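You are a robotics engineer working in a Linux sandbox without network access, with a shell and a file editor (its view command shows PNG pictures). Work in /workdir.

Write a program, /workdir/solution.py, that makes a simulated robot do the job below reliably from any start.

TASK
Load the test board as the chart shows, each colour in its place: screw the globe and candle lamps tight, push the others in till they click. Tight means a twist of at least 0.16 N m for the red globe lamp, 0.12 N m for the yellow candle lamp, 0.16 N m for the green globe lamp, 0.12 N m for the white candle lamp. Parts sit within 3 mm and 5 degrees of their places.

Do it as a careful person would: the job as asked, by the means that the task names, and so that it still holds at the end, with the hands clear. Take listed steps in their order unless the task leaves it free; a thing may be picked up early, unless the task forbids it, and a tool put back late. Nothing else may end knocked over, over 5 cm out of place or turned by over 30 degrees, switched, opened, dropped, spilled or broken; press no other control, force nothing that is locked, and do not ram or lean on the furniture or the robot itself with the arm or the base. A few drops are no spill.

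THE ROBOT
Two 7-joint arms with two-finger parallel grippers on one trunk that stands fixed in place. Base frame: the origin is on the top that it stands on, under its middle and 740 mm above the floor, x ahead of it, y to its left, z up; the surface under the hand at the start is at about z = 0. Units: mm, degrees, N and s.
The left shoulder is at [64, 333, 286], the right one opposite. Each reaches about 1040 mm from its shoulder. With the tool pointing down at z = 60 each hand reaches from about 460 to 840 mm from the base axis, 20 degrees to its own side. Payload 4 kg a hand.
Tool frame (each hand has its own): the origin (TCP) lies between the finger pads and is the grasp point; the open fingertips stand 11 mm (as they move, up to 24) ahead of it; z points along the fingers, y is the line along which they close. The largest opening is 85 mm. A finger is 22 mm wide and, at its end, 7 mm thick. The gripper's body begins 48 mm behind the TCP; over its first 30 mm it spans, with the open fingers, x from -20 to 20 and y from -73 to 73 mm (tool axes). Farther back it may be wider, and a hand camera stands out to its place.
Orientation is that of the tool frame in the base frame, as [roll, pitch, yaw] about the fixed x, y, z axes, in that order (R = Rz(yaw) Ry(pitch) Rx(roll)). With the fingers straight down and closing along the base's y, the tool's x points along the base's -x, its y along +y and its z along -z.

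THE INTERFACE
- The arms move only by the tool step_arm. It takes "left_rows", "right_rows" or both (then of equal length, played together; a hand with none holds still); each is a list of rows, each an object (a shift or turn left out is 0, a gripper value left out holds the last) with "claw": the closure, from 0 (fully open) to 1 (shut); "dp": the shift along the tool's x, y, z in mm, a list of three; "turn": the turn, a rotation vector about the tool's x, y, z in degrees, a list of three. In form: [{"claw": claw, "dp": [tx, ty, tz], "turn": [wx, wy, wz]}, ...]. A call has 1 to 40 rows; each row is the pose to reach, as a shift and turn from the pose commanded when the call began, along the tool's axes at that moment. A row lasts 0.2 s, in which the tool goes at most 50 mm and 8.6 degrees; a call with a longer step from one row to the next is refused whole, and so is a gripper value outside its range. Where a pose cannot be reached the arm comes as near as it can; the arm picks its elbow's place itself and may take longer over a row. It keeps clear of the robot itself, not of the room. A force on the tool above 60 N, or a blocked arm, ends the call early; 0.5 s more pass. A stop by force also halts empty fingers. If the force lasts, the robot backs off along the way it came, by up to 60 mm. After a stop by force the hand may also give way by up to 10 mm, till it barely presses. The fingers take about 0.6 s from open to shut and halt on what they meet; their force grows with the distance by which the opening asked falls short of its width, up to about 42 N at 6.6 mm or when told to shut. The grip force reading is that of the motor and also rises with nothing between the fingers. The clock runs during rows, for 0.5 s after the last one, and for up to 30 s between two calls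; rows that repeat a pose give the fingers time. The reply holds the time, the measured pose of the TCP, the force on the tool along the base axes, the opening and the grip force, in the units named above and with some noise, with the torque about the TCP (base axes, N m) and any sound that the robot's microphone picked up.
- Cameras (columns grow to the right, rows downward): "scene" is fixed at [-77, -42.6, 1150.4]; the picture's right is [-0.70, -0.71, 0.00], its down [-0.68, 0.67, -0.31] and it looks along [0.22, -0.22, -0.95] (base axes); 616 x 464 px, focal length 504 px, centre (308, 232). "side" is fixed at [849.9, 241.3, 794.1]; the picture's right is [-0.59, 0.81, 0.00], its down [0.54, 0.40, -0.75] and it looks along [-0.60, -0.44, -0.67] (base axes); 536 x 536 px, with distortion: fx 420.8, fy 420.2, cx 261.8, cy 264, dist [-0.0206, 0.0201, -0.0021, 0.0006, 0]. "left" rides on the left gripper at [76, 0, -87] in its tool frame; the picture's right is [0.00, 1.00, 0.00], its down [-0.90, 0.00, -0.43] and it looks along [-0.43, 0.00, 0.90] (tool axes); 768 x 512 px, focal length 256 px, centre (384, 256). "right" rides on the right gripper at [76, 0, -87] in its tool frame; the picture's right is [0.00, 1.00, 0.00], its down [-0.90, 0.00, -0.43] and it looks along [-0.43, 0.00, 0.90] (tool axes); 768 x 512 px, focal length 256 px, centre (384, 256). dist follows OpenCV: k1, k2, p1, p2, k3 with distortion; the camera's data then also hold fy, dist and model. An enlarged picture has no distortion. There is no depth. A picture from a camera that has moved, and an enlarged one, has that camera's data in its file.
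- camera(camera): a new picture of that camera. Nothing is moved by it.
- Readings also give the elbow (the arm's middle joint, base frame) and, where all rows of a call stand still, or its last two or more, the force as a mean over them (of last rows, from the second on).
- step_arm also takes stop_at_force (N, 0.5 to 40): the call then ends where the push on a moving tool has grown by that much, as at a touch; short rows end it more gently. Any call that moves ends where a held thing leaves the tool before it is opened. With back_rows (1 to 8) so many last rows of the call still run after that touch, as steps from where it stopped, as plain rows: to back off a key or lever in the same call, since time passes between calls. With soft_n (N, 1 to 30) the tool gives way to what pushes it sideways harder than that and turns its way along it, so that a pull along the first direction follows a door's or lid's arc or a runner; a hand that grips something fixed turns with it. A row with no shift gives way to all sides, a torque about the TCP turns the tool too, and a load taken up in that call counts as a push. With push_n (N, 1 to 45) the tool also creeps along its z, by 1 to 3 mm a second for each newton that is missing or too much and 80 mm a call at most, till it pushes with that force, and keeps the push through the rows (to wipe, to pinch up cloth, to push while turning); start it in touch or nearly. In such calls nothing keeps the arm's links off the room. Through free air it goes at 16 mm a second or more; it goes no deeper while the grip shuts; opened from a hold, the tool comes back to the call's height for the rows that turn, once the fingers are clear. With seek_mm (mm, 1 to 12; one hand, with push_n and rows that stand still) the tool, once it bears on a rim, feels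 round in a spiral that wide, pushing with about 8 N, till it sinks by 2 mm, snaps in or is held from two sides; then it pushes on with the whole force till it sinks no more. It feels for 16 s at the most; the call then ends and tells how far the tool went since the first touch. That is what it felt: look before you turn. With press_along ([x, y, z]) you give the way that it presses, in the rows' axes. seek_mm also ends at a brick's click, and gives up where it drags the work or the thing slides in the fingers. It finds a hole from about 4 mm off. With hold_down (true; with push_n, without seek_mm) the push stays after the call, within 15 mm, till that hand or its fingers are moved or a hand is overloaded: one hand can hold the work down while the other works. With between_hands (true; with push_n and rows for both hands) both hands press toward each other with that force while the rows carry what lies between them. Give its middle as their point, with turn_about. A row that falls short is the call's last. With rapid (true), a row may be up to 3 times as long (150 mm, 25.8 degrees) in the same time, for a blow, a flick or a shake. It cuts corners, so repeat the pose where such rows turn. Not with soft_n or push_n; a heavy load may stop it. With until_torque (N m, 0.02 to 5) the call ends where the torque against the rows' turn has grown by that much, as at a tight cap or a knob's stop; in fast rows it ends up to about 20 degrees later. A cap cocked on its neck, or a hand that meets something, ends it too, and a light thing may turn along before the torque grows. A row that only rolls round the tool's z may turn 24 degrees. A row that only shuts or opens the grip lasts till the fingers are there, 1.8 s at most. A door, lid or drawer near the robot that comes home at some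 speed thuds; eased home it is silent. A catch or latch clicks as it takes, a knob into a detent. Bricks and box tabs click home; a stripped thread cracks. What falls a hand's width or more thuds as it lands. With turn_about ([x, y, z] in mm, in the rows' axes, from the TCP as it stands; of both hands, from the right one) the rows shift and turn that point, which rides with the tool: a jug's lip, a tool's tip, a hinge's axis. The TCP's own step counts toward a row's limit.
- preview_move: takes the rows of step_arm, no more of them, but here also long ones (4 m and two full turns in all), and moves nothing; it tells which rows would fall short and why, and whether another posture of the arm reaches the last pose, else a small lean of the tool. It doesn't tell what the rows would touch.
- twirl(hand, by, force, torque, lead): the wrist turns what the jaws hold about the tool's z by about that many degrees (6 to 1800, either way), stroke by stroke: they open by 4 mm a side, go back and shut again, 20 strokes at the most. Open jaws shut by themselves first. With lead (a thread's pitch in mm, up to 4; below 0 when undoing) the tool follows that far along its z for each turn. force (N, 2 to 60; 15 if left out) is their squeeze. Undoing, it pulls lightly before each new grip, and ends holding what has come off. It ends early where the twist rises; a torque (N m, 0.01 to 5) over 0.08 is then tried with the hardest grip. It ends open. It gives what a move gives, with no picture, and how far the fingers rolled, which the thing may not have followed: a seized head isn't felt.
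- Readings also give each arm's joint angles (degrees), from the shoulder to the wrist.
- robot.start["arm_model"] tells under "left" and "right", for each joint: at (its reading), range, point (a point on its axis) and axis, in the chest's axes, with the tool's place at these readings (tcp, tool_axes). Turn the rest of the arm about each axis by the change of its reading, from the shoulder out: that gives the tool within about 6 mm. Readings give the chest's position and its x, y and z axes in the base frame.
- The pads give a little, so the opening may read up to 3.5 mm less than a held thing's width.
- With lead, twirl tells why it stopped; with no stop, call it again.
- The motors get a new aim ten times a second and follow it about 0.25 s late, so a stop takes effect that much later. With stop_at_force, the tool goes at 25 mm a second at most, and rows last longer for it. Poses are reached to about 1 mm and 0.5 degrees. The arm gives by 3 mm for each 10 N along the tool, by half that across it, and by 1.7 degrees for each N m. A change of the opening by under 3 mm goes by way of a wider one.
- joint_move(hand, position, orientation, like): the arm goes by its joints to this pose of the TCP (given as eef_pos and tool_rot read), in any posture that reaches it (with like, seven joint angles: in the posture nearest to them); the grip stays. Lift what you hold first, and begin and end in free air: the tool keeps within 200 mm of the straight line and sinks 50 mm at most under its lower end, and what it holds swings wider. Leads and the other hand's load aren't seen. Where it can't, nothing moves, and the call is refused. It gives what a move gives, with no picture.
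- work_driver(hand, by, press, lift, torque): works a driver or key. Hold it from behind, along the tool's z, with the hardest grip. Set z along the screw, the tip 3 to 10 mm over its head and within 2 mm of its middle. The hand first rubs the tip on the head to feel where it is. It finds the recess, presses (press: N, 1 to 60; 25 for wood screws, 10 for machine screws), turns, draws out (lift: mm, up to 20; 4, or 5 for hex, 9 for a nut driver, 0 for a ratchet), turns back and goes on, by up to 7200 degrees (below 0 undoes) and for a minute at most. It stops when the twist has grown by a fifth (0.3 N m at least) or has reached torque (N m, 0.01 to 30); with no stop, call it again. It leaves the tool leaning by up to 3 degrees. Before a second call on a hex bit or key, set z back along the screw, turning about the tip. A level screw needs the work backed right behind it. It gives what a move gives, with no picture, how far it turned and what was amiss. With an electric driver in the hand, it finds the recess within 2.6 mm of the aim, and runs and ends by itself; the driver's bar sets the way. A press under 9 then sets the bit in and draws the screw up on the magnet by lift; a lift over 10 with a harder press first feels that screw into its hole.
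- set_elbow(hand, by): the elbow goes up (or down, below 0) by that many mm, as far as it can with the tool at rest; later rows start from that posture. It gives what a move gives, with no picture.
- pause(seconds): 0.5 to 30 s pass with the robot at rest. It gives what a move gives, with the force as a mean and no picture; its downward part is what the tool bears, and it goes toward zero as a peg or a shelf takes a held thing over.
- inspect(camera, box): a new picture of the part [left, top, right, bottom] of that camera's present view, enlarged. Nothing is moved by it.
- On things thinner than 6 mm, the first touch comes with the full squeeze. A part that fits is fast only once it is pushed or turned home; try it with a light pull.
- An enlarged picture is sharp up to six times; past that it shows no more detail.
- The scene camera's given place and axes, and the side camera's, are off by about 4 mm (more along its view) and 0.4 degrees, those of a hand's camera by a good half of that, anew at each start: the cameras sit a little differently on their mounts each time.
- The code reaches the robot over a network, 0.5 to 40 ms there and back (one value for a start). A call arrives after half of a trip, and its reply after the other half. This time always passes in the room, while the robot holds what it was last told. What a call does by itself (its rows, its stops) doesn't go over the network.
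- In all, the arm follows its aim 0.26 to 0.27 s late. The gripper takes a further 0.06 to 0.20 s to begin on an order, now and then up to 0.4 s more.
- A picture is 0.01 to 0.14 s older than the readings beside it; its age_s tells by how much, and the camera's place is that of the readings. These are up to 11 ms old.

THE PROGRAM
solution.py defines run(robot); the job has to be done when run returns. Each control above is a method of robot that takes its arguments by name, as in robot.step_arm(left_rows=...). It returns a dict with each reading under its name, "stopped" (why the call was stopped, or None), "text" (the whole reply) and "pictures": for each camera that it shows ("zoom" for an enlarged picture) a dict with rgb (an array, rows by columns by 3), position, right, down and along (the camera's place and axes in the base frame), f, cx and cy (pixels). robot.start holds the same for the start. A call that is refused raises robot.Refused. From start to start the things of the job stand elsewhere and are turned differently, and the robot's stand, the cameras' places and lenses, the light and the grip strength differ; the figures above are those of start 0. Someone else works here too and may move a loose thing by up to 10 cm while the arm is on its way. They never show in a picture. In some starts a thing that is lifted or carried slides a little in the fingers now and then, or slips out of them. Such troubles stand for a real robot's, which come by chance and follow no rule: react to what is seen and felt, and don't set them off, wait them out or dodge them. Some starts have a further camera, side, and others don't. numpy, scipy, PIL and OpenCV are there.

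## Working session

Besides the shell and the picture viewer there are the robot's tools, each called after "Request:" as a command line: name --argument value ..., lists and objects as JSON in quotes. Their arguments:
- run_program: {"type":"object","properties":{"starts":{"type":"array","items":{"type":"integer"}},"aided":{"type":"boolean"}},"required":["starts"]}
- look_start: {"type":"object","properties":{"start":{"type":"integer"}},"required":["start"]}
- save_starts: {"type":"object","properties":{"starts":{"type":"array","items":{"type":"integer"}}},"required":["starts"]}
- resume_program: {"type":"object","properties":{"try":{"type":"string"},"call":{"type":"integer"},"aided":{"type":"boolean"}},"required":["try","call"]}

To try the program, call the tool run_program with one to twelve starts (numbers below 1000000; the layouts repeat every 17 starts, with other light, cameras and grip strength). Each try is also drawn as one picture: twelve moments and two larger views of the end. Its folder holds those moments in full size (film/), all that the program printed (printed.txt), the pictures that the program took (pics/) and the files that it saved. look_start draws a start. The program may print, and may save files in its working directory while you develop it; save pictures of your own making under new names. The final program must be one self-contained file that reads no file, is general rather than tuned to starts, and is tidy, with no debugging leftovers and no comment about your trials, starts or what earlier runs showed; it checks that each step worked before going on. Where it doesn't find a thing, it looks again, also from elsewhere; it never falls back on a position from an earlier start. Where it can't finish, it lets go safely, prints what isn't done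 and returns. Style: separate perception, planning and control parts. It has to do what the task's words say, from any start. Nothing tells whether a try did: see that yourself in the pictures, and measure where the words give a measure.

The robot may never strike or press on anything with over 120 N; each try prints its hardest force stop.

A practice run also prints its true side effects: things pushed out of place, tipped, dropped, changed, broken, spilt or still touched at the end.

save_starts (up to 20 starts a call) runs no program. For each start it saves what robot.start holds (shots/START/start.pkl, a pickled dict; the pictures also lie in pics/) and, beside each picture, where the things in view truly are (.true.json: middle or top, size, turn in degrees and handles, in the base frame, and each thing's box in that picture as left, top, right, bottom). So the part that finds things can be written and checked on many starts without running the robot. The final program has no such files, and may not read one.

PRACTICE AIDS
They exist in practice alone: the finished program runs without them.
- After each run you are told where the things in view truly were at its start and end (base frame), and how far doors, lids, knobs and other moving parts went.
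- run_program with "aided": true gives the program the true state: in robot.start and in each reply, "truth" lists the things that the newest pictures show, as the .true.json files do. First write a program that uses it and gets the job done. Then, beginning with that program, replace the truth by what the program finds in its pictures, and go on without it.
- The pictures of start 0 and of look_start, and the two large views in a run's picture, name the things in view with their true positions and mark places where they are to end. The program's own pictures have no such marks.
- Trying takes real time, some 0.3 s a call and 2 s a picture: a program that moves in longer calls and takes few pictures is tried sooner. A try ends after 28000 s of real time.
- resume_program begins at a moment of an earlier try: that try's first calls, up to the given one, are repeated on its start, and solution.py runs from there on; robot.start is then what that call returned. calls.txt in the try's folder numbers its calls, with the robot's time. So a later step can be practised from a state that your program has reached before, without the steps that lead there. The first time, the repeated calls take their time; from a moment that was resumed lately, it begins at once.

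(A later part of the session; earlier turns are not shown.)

```bash
cd /workdir && md5sum solution.py && wc -l solution.py && ls runs | tail -15
```

```text
e4c897b0d149d5d076b5cef442a4d4eb  solution.py
2682 solution.py
033_start17006
033_start17009
033_start17011
033_start17012
033_start17014
033_start17015
033_start17016
034_start17009
036_start17009
037_start17018
037_start17021
037_start17022
037_start17028
037_start17029
037_start17033
```

Request:
run_program --starts '[34000,34001,34002,34003,34004,34005,34006,34007,34008,34009,34010,34011]'

```text
start 34000: the program ran to its end; ended at 798 s after 553 calls; force stops 0; side effects: none; picture: runs/038_start34000/film.png
truly, at the start (base frame, mm): blue spot lamp middle [404.0, -424.0, 24.0], turned -48.0 degrees; orange spot lamp middle [152.0, 67.0, 24.0], turned 104.0 degrees; pink capsule lamp middle [112.0, -631.0, 29.0], turned 102.0 degrees; purple capsule lamp middle [213.0, 154.0, 29.0], turned 55.0 degrees; red globe lamp middle [322.0, -505.0, 50.0], turned -112.0 degrees; yellow candle lamp middle [145.0, -47.0, 47.0], turned 106.0 degrees; green globe lamp middle [398.0, 207.0, 44.0], turned -127.0 degrees; white candle lamp middle [416.0, -313.0, 47.0], turned -49.0 degrees; black tube lamp middle [427.0, 80.0, 51.0], turned -82.0 degrees; teal tube lamp middle [486.0, -654.0, 51.0], turned 72.0 degrees; lamp carrier middle [310.0, 65.0, 13.0], turned -90.0 degrees; loading chart middle [564.0, -150.0, 133.0], turned -88.0 degrees; lamp carrier middle [331.0, -593.0, 13.0], turned -86.0 degrees; parts crate middle [620.0, -710.0, 45.0], turned -92.0 degrees
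truly, at the end (base frame, mm): blue spot lamp middle [249.0, -220.0, 52.0], turned -90.0 degrees; orange spot lamp middle [249.0, -340.0, 52.0], turned -90.0 degrees; pink capsule lamp middle [249.0, -160.0, 57.0], turned -95.0 degrees; purple capsule lamp middle [249.0, -280.0, 57.0], turned 90.0 degrees; red globe lamp middle [325.0, -124.0, 72.0], turned -26.0 degrees; yellow candle lamp middle [325.0, -208.0, 75.0], turned 76.0 degrees; green globe lamp middle [325.0, -292.0, 72.0], turned -171.0 degrees; white candle lamp middle [325.0, -376.0, 75.0], turned -55.0 degrees; black tube lamp middle [249.0, -100.0, 79.0], turned -90.0 degrees; teal tube lamp middle [249.0, -400.0, 79.0], turned 90.0 degrees
All lamps are in their sockets.

start 34001: the program ran to its end; ended at 843 s after 599 calls; force stops 0; side effects: none; picture: runs/038_start34001/film.png
truly, at the start (base frame, mm): blue spot lamp middle [359.0, -641.0, 24.0], turned 173.0 degrees; orange spot lamp middle [378.0, -65.0, 24.0], turned -115.0 degrees; pink capsule lamp middle [294.0, -343.0, 27.0], turned -108.0 degrees; purple capsule lamp middle [120.0, 17.0, 29.0], turned 95.0 degrees; red globe lamp middle [415.0, -315.0, 44.0], turned 7.0 degrees; yellow candle lamp middle [532.0, 244.0, 47.0], turned 15.0 degrees; green globe lamp middle [85.0, 169.0, 44.0], turned -37.0 degrees; white candle lamp middle [140.0, -419.0, 47.0], turned 80.0 degrees; black tube lamp middle [420.0, 58.0, 51.0], turned -20.0 degrees; teal tube lamp middle [407.0, -203.0, 51.0], turned 47.0 degrees; loading chart middle [573.0, -138.0, 133.0], turned -94.0 degrees; parts crate middle [620.0, -610.0, 45.0], turned -92.0 degrees; lamp carrier middle [329.0, -455.0, 13.0], turned -89.0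 degrees; lamp carrier middle [310.0, 165.0, 13.0], turned -90.0 degrees
truly, at the end (base frame, mm): blue spot lamp middle [249.0, -120.0, 52.0], turned -90.0 degrees; orange spot lamp middle [249.0, -240.0, 52.0], turned -89.0 degrees; pink capsule lamp middle [249.0, -60.0, 57.0], turned 91.0 degrees; purple capsule lamp middle [249.0, -180.0, 57.0], turned 90.0 degrees; red globe lamp middle [325.0, -24.0, 72.0], turned 52.0 degrees; yellow candle lamp middle [325.0, -108.0, 75.0], turned -37.0 degrees; green globe lamp middle [325.0, -192.0, 72.0], turned -99.0 degrees; white candle lamp middle [325.0, -276.0, 75.0], turned -166.0 degrees; black tube lamp middle [249.0, 0.0, 79.0], turned -90.0 degrees; teal tube lamp middle [249.0, -300.0, 79.0], turned 90.0 degrees
Setback: the blue spot lamp is no longer where it was.
All lamps are in their sockets.

start 34002: the program ran to its end; ended at 1009 s after 709 calls; force stops 0; side effects: none; picture: runs/038_start34002/film.png
truly, at the start (base frame, mm): blue spot lamp middle [479.0, -321.0, 24.0], turned 173.0 degrees; orange spot lamp middle [382.0, 23.0, 24.0], turned -93.0 degrees; pink capsule lamp middle [144.0, -188.0, 29.0], turned 77.0 degrees; purple capsule lamp middle [419.0, -68.0, 29.0], turned 49.0 degrees; red globe lamp middle [319.0, -446.0, 50.0], turned 96.0 degrees; yellow candle lamp middle [201.0, 166.0, 47.0], turned -168.0 degrees; green globe lamp middle [547.0, 221.0, 44.0], turned -16.0 degrees; black tube lamp middle [83.0, 99.0, 51.0], turned -27.0 degrees; teal tube lamp middle [130.0, -274.0, 51.0], turned -73.0 degrees; loading chart middle [559.0, -64.0, 133.0], turned -90.0 degrees; lamp carrier middle [314.0, -365.0, 13.0], turned -90.0 degrees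; parts crate middle [620.0, -510.0, 45.0], turned -92.0 degrees
truly, at the end (base frame, mm): blue spot lamp middle [249.0, -20.0, 52.0], turned -90.0 degrees; orange spot lamp middle [249.0, -140.0, 52.0], turned -91.0 degrees; pink capsule lamp middle [249.0, 40.0, 57.0], turned 92.0 degrees; purple capsule lamp middle [249.0, -80.0, 57.0], turned 89.0 degrees; red globe lamp middle [325.0, 76.0, 72.0], turned -178.0 degrees; yellow candle lamp middle [325.0, -8.0, 75.0], turned 179.0 degrees; green globe lamp middle [325.0, -92.0, 72.0], turned -55.0 degrees; white candle lamp middle [325.0, -176.0, 75.0], turned -167.0 degrees; black tube lamp middle [249.0, 100.0, 79.0], turned -90.0 degrees; teal tube lamp middle [249.0, -200.0, 79.0], turned -90.0 degrees
Setback: the white candle lamp could not be measured.
Setback: the white candle lamp could not be measured.
Setback: the purple capsule lamp could not be measured.
All lamps are in their sockets.

start 34003: the program ran to its end; ended at 896 s after 639 calls; force stops 0; side effects: none; picture: runs/038_start34003/film.png
truly, at the start (base frame, mm): blue spot lamp middle [379.0, -273.0, 24.0], turned 33.0 degrees; orange spot lamp middle [117.0, 431.0, 24.0], turned -100.0 degrees; pink capsule lamp middle [47.0, -165.0, 29.0], turned -159.0 degrees; purple capsule lamp middle [195.0, 421.0, 29.0], turned -162.0 degrees; red globe lamp middle [157.0, -92.0, 44.0], turned -92.0 degrees; yellow candle lamp middle [171.0, 518.0, 47.0], turned -105.0 degrees; green globe lamp middle [271.0, 442.0, 22.0], turned 148.0 degrees; white candle lamp middle [143.0, -239.0, 47.0], turned -97.0 degrees; black tube lamp middle [426.0, 208.0, 51.0], turned 14.0 degrees; teal tube lamp middle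 [429.0, -115.0, 51.0], turned 117.0 degrees; loading chart middle [575.0, 120.0, 133.0], turned -94.0 degrees; lamp carrier middle [310.0, -115.0, 13.0], turned -90.0 degrees; parts crate middle [620.0, -260.0, 45.0], turned -92.0 degrees; lamp carrier middle [338.0, 541.0, 13.0], turned -101.0 degrees
truly, at the end (base frame, mm): blue spot lamp middle [249.0, 230.0, 52.0], turned 90.0 degrees; orange spot lamp middle [249.0, 110.0, 52.0], turned 90.0 degrees; pink capsule lamp middle [249.0, 290.0, 57.0], turned -91.0 degrees; purple capsule lamp middle [249.0, 170.0, 57.0], turned -91.0 degrees; red globe lamp middle [325.0, 326.0, 72.0], turned -21.0 degrees; yellow candle lamp middle [325.0, 242.0, 75.0], turned -102.0 degrees; green globe lamp middle [325.0, 158.0, 72.0], turned -109.0 degrees; white candle lamp middle [325.0, 74.0, 75.0], turned -57.0 degrees; black tube lamp middle [249.0, 350.0, 79.0], turned 90.0 degrees; teal tube lamp middle [249.0, 50.0, 79.0], turned 90.0 degrees
All lamps are in their sockets.

start 34004: the program ran to its end; ended at 818 s after 563 calls; force stops 0; side effects: none; picture: runs/038_start34004/film.png
truly, at the start (base frame, mm): blue spot lamp middle [198.0, -558.0, 24.0], turned 8.0 degrees; orange spot lamp middle [251.0, 63.0, 24.0], turned 73.0 degrees; pink capsule lamp middle [228.0, -624.0, 29.0], turned 109.0 degrees; purple capsule lamp middle [439.0, 118.0, 29.0], turned -120.0 degrees; red globe lamp middle [402.0, -296.0, 44.0], turned 64.0 degrees; yellow candle lamp middle [358.0, 310.0, 47.0], turned 54.0 degrees; green globe lamp middle [80.0, 107.0, 44.0], turned -18.0 degrees; white candle lamp middle [192.0, -461.0, 18.0], turned -152.0 degrees; black tube lamp middle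 [417.0, -54.0, 51.0], turned -15.0 degrees; teal tube lamp middle [412.0, -405.0, 51.0], turned -161.0 degrees; loading chart middle [580.0, -208.0, 133.0], turned -99.0 degrees; lamp carrier middle [310.0, 165.0, 13.0], turned -90.0 degrees; lamp carrier middle [310.0, -465.0, 13.0], turned -90.0 degrees
truly, at the end (base frame, mm): blue spot lamp middle [249.0, -120.0, 52.0], turned 90.0 degrees; orange spot lamp middle [249.0, -240.0, 52.0], turned -90.0 degrees; pink capsule lamp middle [249.0, -60.0, 57.0], turned -91.0 degrees; purple capsule lamp middle [249.0, -180.0, 57.0], turned -90.0 degrees; red globe lamp middle [325.0, -24.0, 72.0], turned 110.0 degrees; yellow candle lamp middle [325.0, -108.0, 75.0], turned -7.0 degrees; green globe lamp middle [325.0, -192.0, 72.0], turned -73.0 degrees; white candle lamp middle [325.0, -276.0, 75.0], turned 84.0 degrees; black tube lamp middle [249.0, 0.0, 79.0], turned 90.0 degrees; teal tube lamp middle [249.0, -300.0, 79.0], turned -90.0 degrees
All lamps are in their sockets.

start 34005: the program ran to its end; ended at 825 s after 597 calls; force stops 0; side effects: none; picture: runs/038_start34005/film.png
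truly, at the start (base frame, mm): blue spot lamp middle [464.0, -218.0, 24.0], turned 136.0 degrees; orange spot lamp middle [234.0, 437.0, 30.0], turned 0.0 degrees; pink capsule lamp middle [212.0, -97.0, 35.0], turned 29.0 degrees; purple capsule lamp middle [386.0, 217.0, 29.0], turned -169.0 degrees; red globe lamp middle [381.0, -108.0, 44.0], turned -29.0 degrees; yellow candle lamp middle [189.0, 285.0, 47.0], turned -131.0 degrees; green globe lamp middle [423.0, 555.0, 44.0], turned -45.0 degrees; white candle lamp middle [188.0, 74.0, 47.0], turned 35.0 degrees; black tube lamp middle [428.0, 284.0, 8.0], turned -160.0 degrees; teal tube lamp middle [457.0, -131.0, 51.0], turned 81.0 degrees; loading chart middle [573.0, 199.0, 133.0], turned -73.0 degrees; lamp carrier middle [271.0, 522.0, 13.0], turned -71.0 degrees; lamp carrier middle [189.0, -129.0, 13.0], turned -73.0 degrees; parts crate middle [620.0, -260.0, 45.0], turned -92.0 degrees
truly, at the end (base frame, mm): blue spot lamp middle [249.0, 230.0, 52.0], turned -90.0 degrees; orange spot lamp middle [249.0, 110.0, 52.0], turned -90.0 degrees; pink capsule lamp middle [249.0, 290.0, 57.0], turned 89.0 degrees; purple capsule lamp middle [249.0, 170.0, 57.0], turned 89.0 degrees; red globe lamp middle [325.0, 326.0, 72.0], turned 27.0 degrees; yellow candle lamp middle [325.0, 242.0, 75.0], turned 4.0 degrees; green globe lamp middle [325.0, 158.0, 72.0], turned -107.0 degrees; white candle lamp middle [325.0, 74.0, 75.0], turned 57.0 degrees; black tube lamp middle [249.0, 350.0, 79.0], turned -90.0 degrees; teal tube lamp middle [249.0, 50.0, 79.0], turned 90.0 degrees
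All lamps are in their sockets.

start 34006: the program ran to its end; ended at 825 s after 592 calls; force stops 0; side effects: none; picture: runs/038_start34006/film.png
truly, at the start (base frame, mm): blue spot lamp middle [190.0, -592.0, 24.0], turned -109.0 degrees; orange spot lamp middle [498.0, 79.0, 24.0], turned -74.0 degrees; pink capsule lamp middle [480.0, -622.0, 29.0], turned 27.0 degrees; purple capsule lamp middle [179.0, -69.0, 29.0], turned 110.0 degrees; red globe lamp middle [388.0, -204.0, 44.0], turned 37.0 degrees; yellow candle lamp middle [399.0, 229.0, 47.0], turned 11.0 degrees; green globe lamp middle [138.0, 93.0, 44.0], turned -164.0 degrees; white candle lamp middle [297.0, -735.0, 47.0], turned -171.0 degrees; black tube lamp middle [84.0, 24.0, 51.0], turned 130.0 degrees; teal tube lamp middle [412.0, -274.0, 51.0], turned 12.0 degrees; lamp carrier middle [310.0, 65.0, 13.0], turned -90.0 degrees; lamp carrier middle [310.0, -565.0, 13.0], turned -90.0 degrees; parts crate middle [620.0, -710.0, 45.0], turned -92.0 degrees; loading chart middle [573.0, -244.0, 133.0], turned -86.0 degrees
truly, at the end (base frame, mm): blue spot lamp middle [249.0, -220.0, 52.0], turned -90.0 degrees; orange spot lamp middle [249.0, -340.0, 52.0], turned -90.0 degrees; pink capsule lamp middle [249.0, -160.0, 57.0], turned 90.0 degrees; purple capsule lamp middle [249.0, -280.0, 57.0], turned 90.0 degrees; red globe lamp middle [325.0, -124.0, 72.0], turned 62.0 degrees; yellow candle lamp middle [325.0, -208.0, 75.0], turned -21.0 degrees; green globe lamp middle [325.0, -292.0, 72.0], turned 132.0 degrees; white candle lamp middle [325.0, -376.0, 75.0], turned -113.0 degrees; black tube lamp middle [249.0, -100.0, 79.0], turned -93.0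 degrees; teal tube lamp middle [249.0, -400.0, 79.0], turned -90.0 degrees
Setback: no way was found to move the black tube lamp.
All lamps are in their sockets.

start 34007: the program ran to its end; ended at 852 s after 622 calls; force stops 0; side effects: none; picture: runs/038_start34007/film.png
truly, at the start (base frame, mm): blue spot lamp middle [169.0, -330.0, 24.0], turned 44.0 degrees; orange spot lamp middle [288.0, 451.0, 30.0], turned -158.0 degrees; pink capsule lamp middle [221.0, -223.0, 29.0], turned 41.0 degrees; purple capsule lamp middle [408.0, 165.0, 29.0], turned 20.0 degrees; red globe lamp middle [129.0, -216.0, 44.0], turned -45.0 degrees; yellow candle lamp middle [469.0, 436.0, 47.0], turned -135.0 degrees; green globe lamp middle [101.0, 167.0, 44.0], turned 76.0 degrees; white candle lamp middle [440.0, -318.0, 47.0], turned -109.0 degrees; black tube lamp middle [264.0, 294.0, 57.0], turned 146.0 degrees; teal tube lamp middle [365.0, -353.0, 57.0], turned 47.0 degrees; loading chart middle [544.0, -46.0, 133.0], turned -88.0 degrees; parts crate middle [620.0, -410.0, 45.0], turned -92.0 degrees; lamp carrier middle [310.0, -265.0, 13.0], turned -90.0 degrees; lamp carrier middle [310.0, 365.0, 13.0], turned -90.0 degrees
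truly, at the end (base frame, mm): blue spot lamp middle [249.0, 80.0, 52.0], turned -89.0 degrees; orange spot lamp middle [249.0, -40.0, 52.0], turned 90.0 degrees; pink capsule lamp middle [249.0, 140.0, 57.0], turned 90.0 degrees; purple capsule lamp middle [249.0, 20.0, 57.0], turned -90.0 degrees; red globe lamp middle [325.0, 176.0, 72.0], turned 11.0 degrees; yellow candle lamp middle [325.0, 92.0, 75.0], turned 173.0 degrees; green globe lamp middle [325.0, 8.0, 72.0], turned 52.0 degrees; white candle lamp middle [325.0, -76.0, 75.0], turned -69.0 degrees; black tube lamp middle [249.0, 200.0, 79.0], turned 90.0 degrees; teal tube lamp middle [249.0, -100.0, 79.0], turned 90.0 degrees
All lamps are in their sockets.

start 34008: the program ran to its end; ended at 624 s after 435 calls; force stops 0; side effects: none; picture: runs/038_start34008/film.png
truly, at the start (base frame, mm): blue spot lamp middle [156.0, -110.0, 24.0], turned -33.0 degrees; pink capsule lamp middle [437.0, -235.0, 29.0], turned 158.0 degrees; purple capsule lamp middle [513.0, 641.0, 29.0], turned -92.0 degrees; red globe lamp middle [416.0, -20.0, 50.0], turned 100.0 degrees; yellow candle lamp middle [322.0, 484.0, 53.0], turned -63.0 degrees; green globe lamp middle [408.0, 388.0, 44.0], turned -169.0 degrees; white candle lamp middle [170.0, 45.0, 47.0], turned -123.0 degrees; black tube lamp middle [83.0, 611.0, 51.0], turned -44.0 degrees; teal tube lamp middle [215.0, -221.0, 51.0], turned 141.0 degrees; lamp carrier middle [350.0, -61.0, 13.0], turned -93.0 degrees; lamp carrier middle [338.0, 558.0, 13.0], turned -92.0 degrees; loading chart middle [573.0, 247.0, 133.0], turned -92.0 degrees; parts crate middle [620.0, -210.0, 45.0], turned -92.0 degrees
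truly, at the end (base frame, mm): blue spot lamp middle [249.0, 280.0, 52.0], turned -90.0 degrees; orange spot lamp middle [249.0, 160.0, 52.0], turned -90.0 degrees; pink capsule lamp middle [249.0, 340.0, 57.0], turned -90.0 degrees; purple capsule lamp middle [249.0, 220.0, 57.0], turned -90.0 degrees; red globe lamp middle [325.0, 376.0, 72.0], turned 152.0 degrees; yellow candle lamp middle [325.0, 292.0, 75.0], turned 173.0 degrees; green globe lamp middle [325.0, 208.0, 72.0], turned -148.0 degrees; white candle lamp middle [325.0, 124.0, 75.0], turned -85.0 degrees; black tube lamp middle [249.0, 400.0, 79.0], turned -90.0 degrees; teal tube lamp middle [249.0, 100.0, 79.0], turned 90.0 degrees
All lamps are in their sockets.

start 34009: the program ran to its end; ended at 705 s after 495 calls; force stops 0; side effects: none; picture: runs/038_start34009/film.png
truly, at the start (base frame, mm): blue spot lamp middle [216.0, -360.0, 24.0], turned 84.0 degrees; orange spot lamp middle [212.0, 65.0, 24.0], turned -67.0 degrees; pink capsule lamp middle [556.0, -326.0, 29.0], turned 42.0 degrees; purple capsule lamp middle [209.0, 315.0, 29.0], turned -5.0 degrees; red globe lamp middle [337.0, -347.0, 36.0], turned -155.0 degrees; yellow candle lamp middle [506.0, 222.0, 47.0], turned -9.0 degrees; green globe lamp middle [403.0, 90.0, 44.0], turned -109.0 degrees; white candle lamp middle [238.0, -618.0, 47.0], turned 104.0 degrees; black tube lamp middle [421.0, 289.0, 51.0], turned 86.0 degrees; teal tube lamp middle [131.0, -510.0, 51.0], turned -143.0 degrees; parts crate middle [620.0, -610.0, 45.0], turned -92.0 degrees; loading chart middle [552.0, -45.0, 133.0], turned -90.0 degrees; lamp carrier middle [310.0, -465.0, 13.0], turned -90.0 degrees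; lamp carrier middle [310.0, 165.0, 13.0], turned -90.0 degrees
truly, at the end (base frame, mm): blue spot lamp middle [249.0, -120.0, 52.0], turned -90.0 degrees; orange spot lamp middle [249.0, -240.0, 52.0], turned -89.0 degrees; pink capsule lamp middle [249.0, -60.0, 57.0], turned 90.0 degrees; purple capsule lamp middle [249.0, -180.0, 57.0], turned 90.0 degrees; red globe lamp middle [325.0, -24.0, 72.0], turned 24.0 degrees; yellow candle lamp middle [325.0, -108.0, 75.0], turned -48.0 degrees; green globe lamp middle [325.0, -192.0, 72.0], turned -129.0 degrees; white candle lamp middle [325.0, -276.0, 75.0], turned 172.0 degrees; black tube lamp middle [249.0, 0.0, 79.0], turned 90.0 degrees; teal tube lamp middle [249.0, -300.0, 79.0], turned -90.0 degrees
Setback: the red globe lamp is not quite where it was.
All lamps are in their sockets.

start 34010: the program ran to its end; ended at 1025 s after 743 calls; force stops 0; side effects: none; picture: runs/038_start34010/film.png
truly, at the start (base frame, mm): blue spot lamp middle [205.0, -319.0, 30.0], turned -64.0 degrees; orange spot lamp middle [179.0, 421.0, 24.0], turned 92.0 degrees; pink capsule lamp middle [437.0, -404.0, 29.0], turned -144.0 degrees; purple capsule lamp middle [67.0, 63.0, 29.0], turned 164.0 degrees; red globe lamp middle [297.0, -179.0, 50.0], turned 119.0 degrees; yellow candle lamp middle [434.0, 420.0, 47.0], turned -112.0 degrees; green globe lamp middle [72.0, 220.0, 44.0], turned -164.0 degrees; white candle lamp middle [161.0, -117.0, 47.0], turned -10.0 degrees; black tube lamp middle [427.0, 480.0, 51.0], turned 89.0 degrees; teal tube lamp middle [464.0, -221.0, 51.0], turned 36.0 degrees; loading chart middle [561.0, 113.0, 133.0], turned -80.0 degrees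; parts crate middle [620.0, -410.0, 45.0], turned -92.0 degrees; lamp carrier middle [272.0, -265.0, 13.0], turned -98.0 degrees; lamp carrier middle [310.0, 365.0, 13.0], turned -90.0 degrees
truly, at the end (base frame, mm): blue spot lamp middle [249.0, 80.0, 52.0], turned -91.0 degrees; orange spot lamp middle [249.0, -40.0, 52.0], turned -90.0 degrees; pink capsule lamp middle [249.0, 140.0, 57.0], turned -90.0 degrees; purple capsule lamp middle [249.0, 20.0, 57.0], turned -90.0 degrees; red globe lamp middle [325.0, 176.0, 72.0], turned 83.0 degrees; yellow candle lamp middle [325.0, 92.0, 75.0], turned -166.0 degrees; green globe lamp middle [325.0, 8.0, 72.0], turned 55.0 degrees; white candle lamp middle [325.0, -76.0, 75.0], turned 8.0 degrees; black tube lamp middle [249.0, 200.0, 79.0], turned -91.0 degrees; teal tube lamp middle [249.0, -100.0, 79.0], turned 90.0 degrees
Setback: the black tube lamp did not click in.
Setback: the black tube lamp is no longer where it was.
All lamps are in their sockets.

start 34011: the program ran to its end; ended at 803 s after 553 calls; force stops 0; side effects: none; picture: runs/038_start34011/film.png
truly, at the start (base frame, mm): blue spot lamp middle [126.0, -187.0, 24.0], turned -1.0 degrees; orange spot lamp middle [309.0, 413.0, 30.0], turned 88.0 degrees; pink capsule lamp middle [407.0, 123.0, 29.0], turned -119.0 degrees; purple capsule lamp middle [420.0, 282.0, 29.0], turned -11.0 degrees; red globe lamp middle [404.0, -153.0, 44.0], turned 16.0 degrees; yellow candle lamp middle [374.0, 287.0, 47.0], turned 169.0 degrees; green globe lamp middle [344.0, 537.0, 44.0], turned -145.0 degrees; white candle lamp middle [180.0, 3.0, 47.0], turned 162.0 degrees; black tube lamp middle [423.0, 481.0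, 51.0], turned -4.0 degrees; teal tube lamp middle [217.0, -155.0, 8.0], turned -178.0 degrees; loading chart middle [581.0, 77.0, 133.0], turned -100.0 degrees; lamp carrier middle [310.0, 415.0, 13.0], turned -90.0 degrees; lamp carrier middle [310.0, -215.0, 13.0], turned -90.0 degrees
truly, at the end (base frame, mm): blue spot lamp middle [249.0, 130.0, 52.0], turned 90.0 degrees; orange spot lamp middle [249.0, 10.0, 52.0], turned -90.0 degrees; pink capsule lamp middle [249.0, 190.0, 57.0], turned -90.0 degrees; purple capsule lamp middle [249.0, 70.0, 57.0], turned -89.0 degrees; red globe lamp middle [325.0, 226.0, 72.0], turned 48.0 degrees; yellow candle lamp middle [325.0, 142.0, 75.0], turned -151.0 degrees; green globe lamp middle [325.0, 58.0, 72.0], turned 135.0 degrees; white candle lamp middle [325.0, -26.0, 75.0], turned -172.0 degrees; black tube lamp middle [249.0, 250.0, 79.0], turned -90.0 degrees; teal tube lamp middle [249.0, -50.0, 79.0], turned -90.0 degrees
All lamps are in their sockets.
```

```bash
cd /workdir && md5sum solution.py && ls runs/038_start34000 && cat runs/038_start34000/printed.txt && ls runs/038_start34000/film
```

```text
e4c897b0d149d5d076b5cef442a4d4eb  solution.py
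calls.txt
film
film.png
pics
printed.txt
solution.py
All lamps are in their sockets.
00_0s.png
01_22s.png
02_83s.png
03_112s.png
04_149s.png
05_186s.png
06_259s.png
07_320s.png
08_402s.png
09_496s.png
10_685s.png
11_798s.png
```

View /workdir/runs/038_start34000/film.png

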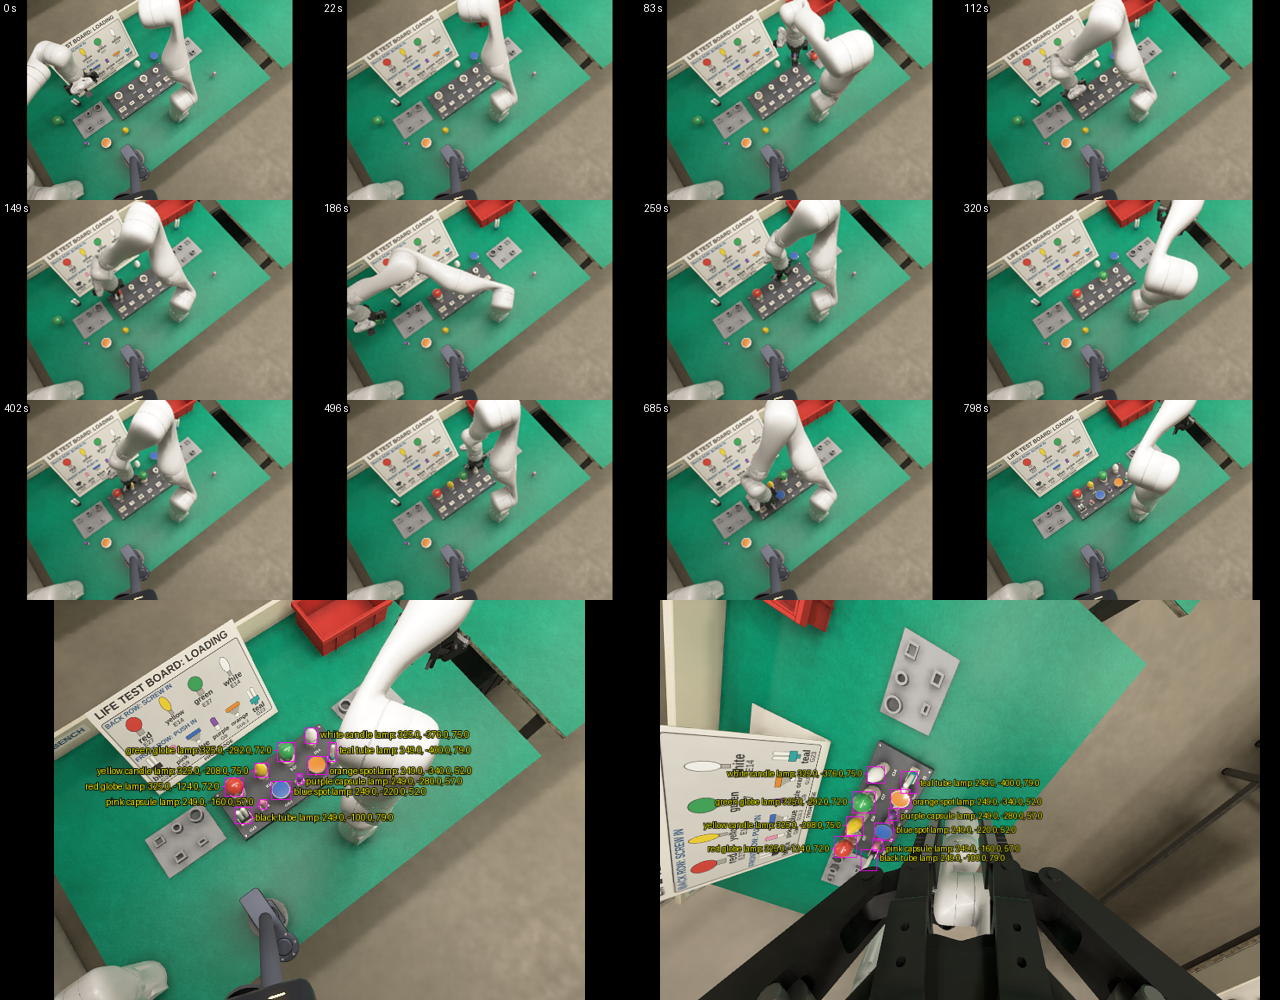

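```bash
cd /workdir && cat src/74_loader.py
```

```text
@dataclass(eq=False)
class Load:
    """A lamp in a hand."""
    hand: Hand
    lamp: Lamp
    hold: Hold
    held: np.ndarray        # the lamp's pose in the tool's frame

    @property
    def pose(self):
        return self.hand.tool @ self.held

    def tool_for(self, T):
        return T @ inverse(self.held)


class Loader:
    """Puts lamps into their sockets."""

    def __init__(self, cell, scout):
        self.cell, self.scout, self.world, self.eyes = cell, scout, cell.world, cell.eyes
        self.load = None

    def advance(self, lamp):
        """Does the next step for a lamp. A setback may leave it anywhere on the way."""
        if lamp.pose is None:
            self.scout.find_again(lamp)
            height = self.world.height_in_socket(lamp)
            if height is not None:
                lamp.done, lamp.threaded = lamp.felt_home and height < 4, bool(lamp.kind.lead) and stands(lamp.pose)
                lamp.pose = raised(self.world.seat(lamp), max(height, 0)) if lamp.done or lamp.threaded else lamp.pose
        elif lamp.threaded:
            self.screw_home(lamp)
        else:
            self.bring(lamp)

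    def bring(self, lamp):
        """Takes a lamp to its socket, or to a place from which it can be taken there."""
        lamp.felt_home = False
        hand = self.cell.nearest_hand([lamp.pose[:3, 3], self.world.seat(lamp)[:3, 3]])
        views = self.scout.examine(hand, lamp)
        transfer = self.plan(lamp, (hand.side, self.cell.other(hand).side))
        if transfer and transfer.side != hand.side:
            transfer = self.plan(lamp, (transfer.side,)) or self.plan(lamp, (hand.side,))
        if not transfer:
            push = lamp.tries >= 2 and plan_push(self.world, lamp, *self.planning_setup(lamp, hand.side))
            if push:
                self.push_out(lamp, push)
                return
            lamp.blocked = self.cell.hands[self.cell.active].stuck = True
            raise Setback(f"no way was found to move the {lamp}")
        self.pick(self.cell.hands[transfer.side], lamp, transfer.grip, views)
        for other in self.world.lamps:
            other.blocked = False
        if not transfer.into_socket:
            lamp.tries += 1
            self.set_down(transfer.target)
            return
        self.carry(transfer.target, lamp.socket)
        if lamp.kind.lead:
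            self.start_thread(transfer.target)
        else:
            self.plug_in(transfer.target)

    def planning_setup(self, lamp, side):
        """Engages a hand. Returns, for both sides, the routers for work on a lamp and the states of the arms."""
        hand = self.cell.engage(side)
        other, parked = self.cell.other(hand), hand.model.solids(plan_parking(self.world, hand.model).joints)
        routers = {hand.side: self.cell.router(hand, [lamp], lamp.socket),
                   other.side: Router(self.world, other.model, parked, [lamp], lamp.socket)}
        return routers, {hand.side: hand.state, other.side: other.state}

    def plan(self, lamp, sides):
        """Engages the first of some hands, and plans a transfer of a lamp by one of them."""
        return plan_transfer(self.world, lamp, *self.planning_setup(lamp, sides[0]), sides)

    def go(self, hand, router, goal, load=None, opening=None):
        path = router.way_to(replace(hand.state, opening=opening or hand.opening), goal, load)
        if not path:
            hand.stuck = True
            raise Setback("no clear way was found")
        hand.travel(path, opening)

    def push_out(self, lamp, push):
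        """Slides a lamp gently out of a tight corner. Where it has gone is then looked for."""
        hand = self.cell.engage(push.side)
        self.go(hand, self.cell.router(hand), push.above, opening=PUSH_OPENING)
        hand.settle(push.above, within=1.0, tries=2)
        if hand.feel_to(push.behind, force=3) > 4:
            raise Setback(f"the hand met something on its way to the {lamp}")
        hand.feel_to(pose(push.shift) @ push.behind, force=5)
        lamp.tries += 1
        lamp.blocked = False
        lamp.lose(place(lamp.pose, lamp.kind.heart) + hand.tool[:3, 3] - push.behind[:3, 3])
        hand.move_to(pose(-6 * unit(push.shift)) @ hand.tool)
        hand.rise()

    def pick(self, hand, lamp, grip, views):
        """Comes down on a lamp, measuring it again on the way, closes the jaws on it and lifts it."""
        planned = lamp.pose @ grip.tool

        def measure_again():
            views.append(self.eyes.zoom(hand.side, lamp.points))
            self.scout.check_presence(lamp, views[-1])
            self.scout.measure(lamp, views)
            change = inverse(planned) @ lamp.pose @ grip.tool
            if norm(change[:3, 3]) > 6 or norm(turn_vector(change)) > 10:
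                raise Setback(f"the {lamp} is not quite where it was")

        self.go(hand, self.cell.router(hand), above_lamp(lamp.kind, lamp.pose, grip), opening=grip.opening)
        measure_again()
        hand.settle(above_lamp(lamp.kind, lamp.pose, grip), within=1.5, tries=1)
        if hand.feel_to(lamp.pose @ grip.tool) > 4:
            raise Setback(f"the hand met something on its way to the {lamp}")
        measure_again()
        hand.settle(lamp.pose @ grip.tool, within=0.8)
        if not hand.is_at(lamp.pose @ grip.tool, 3.0):
            raise Setback(f"the hand did not get to the {lamp}")
        held = inverse(hand.tool) @ lamp.pose
        hand.set_opening(0)
        if not hand.holds(grip.hold.width):
            hand.set_opening(grip.opening)
            lamp.lose()
            raise Setback(f"the fingers did not close on the {lamp} as they should")
        self.load = Load(hand, lamp, grip.hold, held_between_pads(held, grip))
        if hand.feel_to(way_out(hand.tool, LIFT), force=12) > 6:
            self.check_grip()
            self.let_go(lamp.pose)
            lamp.lose()
            raise Setback(f"the {lamp} did not come free")
        self.look_at_load()

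    def check_grip(self):
        if not self.load.hand.holds(self.load.hold.width):
            raise Setback(f"the {self.load.lamp} is not in the fingers as it should be")

    def look_at_load(self):
        """Measures how the lamp sits in the fingers."""
        load = self.load
        self.check_grip()
        view = self.eyes.zoom(load.hand.side, place(load.pose, load.lamp.kind.corners), 16)
        quality, held = measure_held(self.world, load.lamp, load.hold, view, load.held)
        if quality > POOR_FIT:
            load.held = held

    def carry(self, target, socket=None):
        load = self.load
        router = self.cell.router(load.hand, [load.lamp], socket)
        self.go(load.hand, router, raised(load.tool_for(target), HOVER), place(load.held, load.lamp.kind.skin))

    def enter(self, target):
        """Lowers the held lamp toward a pose in its socket until it touches; returns how far above that it stops."""
        load = self.load
        self.look_at_load()
        goal = load.tool_for(target)
        above = raised(goal, load.lamp.kind.socket_top - target[2, 3] + 6)
        load.hand.move_to(above)
        load.hand.settle(above)
        load.hand.feel_to(raised(goal, -6), step=2.5)
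        self.check_grip()
        return load.pose[2, 3] - target[2, 3]

    def withdraw(self, target):
        hand = self.load.hand
        hand.move_to(raised(hand.tool, target[2, 3] + HOVER - 10 - self.load.pose[2, 3]))

    def plug_in(self, target):
        """Pushes the held lamp in until it clicks. If it stays on the rim, it feels for the opening."""
        hand, lamp = self.load.hand, self.load.lamp
        for seek in (3, 3, 5, 5):
            hand.sounds = ""
            if self.enter(target) < 3.5 or "snap" in hand.sounds:
                hand.press_down(PRESS_FORCE)
            if "snap" not in hand.sounds:
                hand.press_down(PRESS_FORCE, seek_mm=seek)
            if "snap" in hand.sounds:
                lamp.felt_home = True
                self.let_go(target)
                self.confirm(hand, lamp)
                return
            self.withdraw(target)
        raise Setback(f"the {lamp} did not click in")

    def start_thread(self, target):
        """Sets the held lamp into its socket and turns it so that its thread takes."""
        hand, lamp = self.load.hand, self.load.lamp
        for seek in (0, 0) if lamp.tries < 2 else (0, 4, 4):
            if self.enter(target) > 5 and seek:
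                hand.press_down(8, seek_mm=seek)
            if self.load.pose[2, 3] - target[2, 3] <= 5:
                break
            self.withdraw(target)
        else:
            raise Setback(f"the {lamp} did not go into its socket")
        path = plan_catch(self.cell.router(hand, [lamp], lamp.socket), hand.state, target, lamp.kind.lead)
        if path:
            hand.play(hand.rows(path), until_torque=0.15)
        lamp.threaded = True
        self.let_go(raised(target, -lamp.kind.lead * len(path) / 60))

    def screw_home(self, lamp):
        """Turns a lamp whose thread has taken, stroke by stroke, until it is tight."""
        hand, kind = self.cell.hands[self.cell.active], lamp.kind
        if angle_between(hand.tool[:3, 2], -UP) > 8 or norm(hand.tool[:3, 3] - place(lamp.pose, kind.heart)) > 30:
            hand = self.reach_round(lamp)
        width, router = kind.holds[0].width, self.cell.router(hand, [lamp], lamp.socket)
        for stroke in range(9):
            hand.settle(screwing_pose(hand.model, lamp, hand.model.roll(hand.tool)), within=1.5, tries=1)
            hand.roll_by(-roll_room(router, hand.state, -1))
            hand.settle(screwing_pose(hand.model, lamp, hand.model.roll(hand.tool)), within=0.8, tries=2)
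            hand.set_opening(width - SCREWING_SQUEEZE if stroke < 5 else 0)
            start = hand.model.roll(hand.tool)
            present = hand.holds(width) and hand.opening > width - SCREWING_SQUEEZE + 1.2
            lamp.felt_home = present and hand.tighten(roll_room(router, hand.state, 1), kind.lead, 2 * kind.tight)
            sunk = kind.lead * (hand.model.roll(hand.tool) - start) / 360
            lamp.pose = raised(lamp.pose, -min(sunk, lamp.pose[2, 3] - SEAT_HEIGHT))
            hand.set_opening(width + RELEASE_GAP)
            if lamp.felt_home:
                lamp.pose = self.world.seat(lamp)
                self.confirm(hand, lamp)
                return
            if not present:
                break
        lamp.lose()
        raise Setback(f"the {lamp} did not get tight")

    def reach_round(self, lamp):
        """Puts the open jaws of a hand round a lamp in its socket, from straight above."""
        self.cell.hands[self.cell.active].rise()
        hand = self.cell.nearest_hand([lamp.pose[:3, 3]])
        opening, router = lamp.kind.holds[0].width + 22, self.cell.router(hand, [lamp], lamp.socket)
        goal = max((screwing_pose(hand.model, lamp, roll) for roll in (-90, -60, -120, -30, 0, 30, 60, 90)),
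                   key=lambda tool: router.clearance([tool], opening, limit=6.0))
        self.go(hand, self.cell.router(hand), raised(goal, 60), opening=opening)
        self.scout.check_presence(lamp, self.eyes.zoom(hand.side, lamp.points))
        hand.settle(raised(goal, 60), within=1.5, tries=1)
        if hand.feel_to(goal) > 4:
            lamp.lose()
            raise Setback(f"the hand met something on its way to the {lamp}")
        return hand

    def let_go(self, T):
        """Opens the jaws on the held lamp, which is now in a pose."""
        load, self.load = self.load, None
        load.lamp.pose = T
        load.hand.set_opening(load.hold.width + RELEASE_GAP)

    def confirm(self, hand, lamp):
        """Takes the hand up, and looks whether the lamp is home in its socket."""
        hand.rise()
        lamp.done = stands_there(self.world, lamp, self.eyes.zoom(hand.side, lamp.points))
        if not lamp.done:
            lamp.lose()
            raise Setback(f"the {lamp} does not look home in its socket")

    def set_down(self, target):
        """Lowers the held lamp onto the bench and lets go of it."""
        hand = self.load.hand
        self.carry(target)
        self.look_at_load()
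        goal = self.load.tool_for(target)
        hand.move_to(raised(goal, 10))
        hand.settle(raised(goal, 10))
        hand.feel_to(raised(goal, -5), force=2.5, step=1.5)
        self.let_go(target)
        hand.rise()

    def recover(self):
        """After a setback: puts down what is held, takes the hands up, and frees an arm that is stuck."""
        load = self.load
        for _ in range(2):
            if self.load and load.hand.holds(load.hold.width):
                with contextlib.suppress(Setback):
                    load.hand.rise()
                    router = self.cell.router(load.hand, [load.lamp])
                    target = plan_putting_down(self.world, load.lamp, router, load.hand.state, load.held)
                    self.set_down(load.lamp.pose if target is None else target)
        if self.load:
            self.load = None
            load.lamp.lose(load.hand.tool[:3, 3])
            with contextlib.suppress(Setback):
                if load.hand.opening > 3:
                    load.hand.feel_to(raised(load.hand.tool, -150))
                load.hand.set_opening(load.hold.width + RELEASE_GAP)
        for hand in self.cell.hands.values():
            with contextlib.suppress(Setback):
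                hand.rise()
                if hand.stuck:
                    self.cell.park(hand)
```

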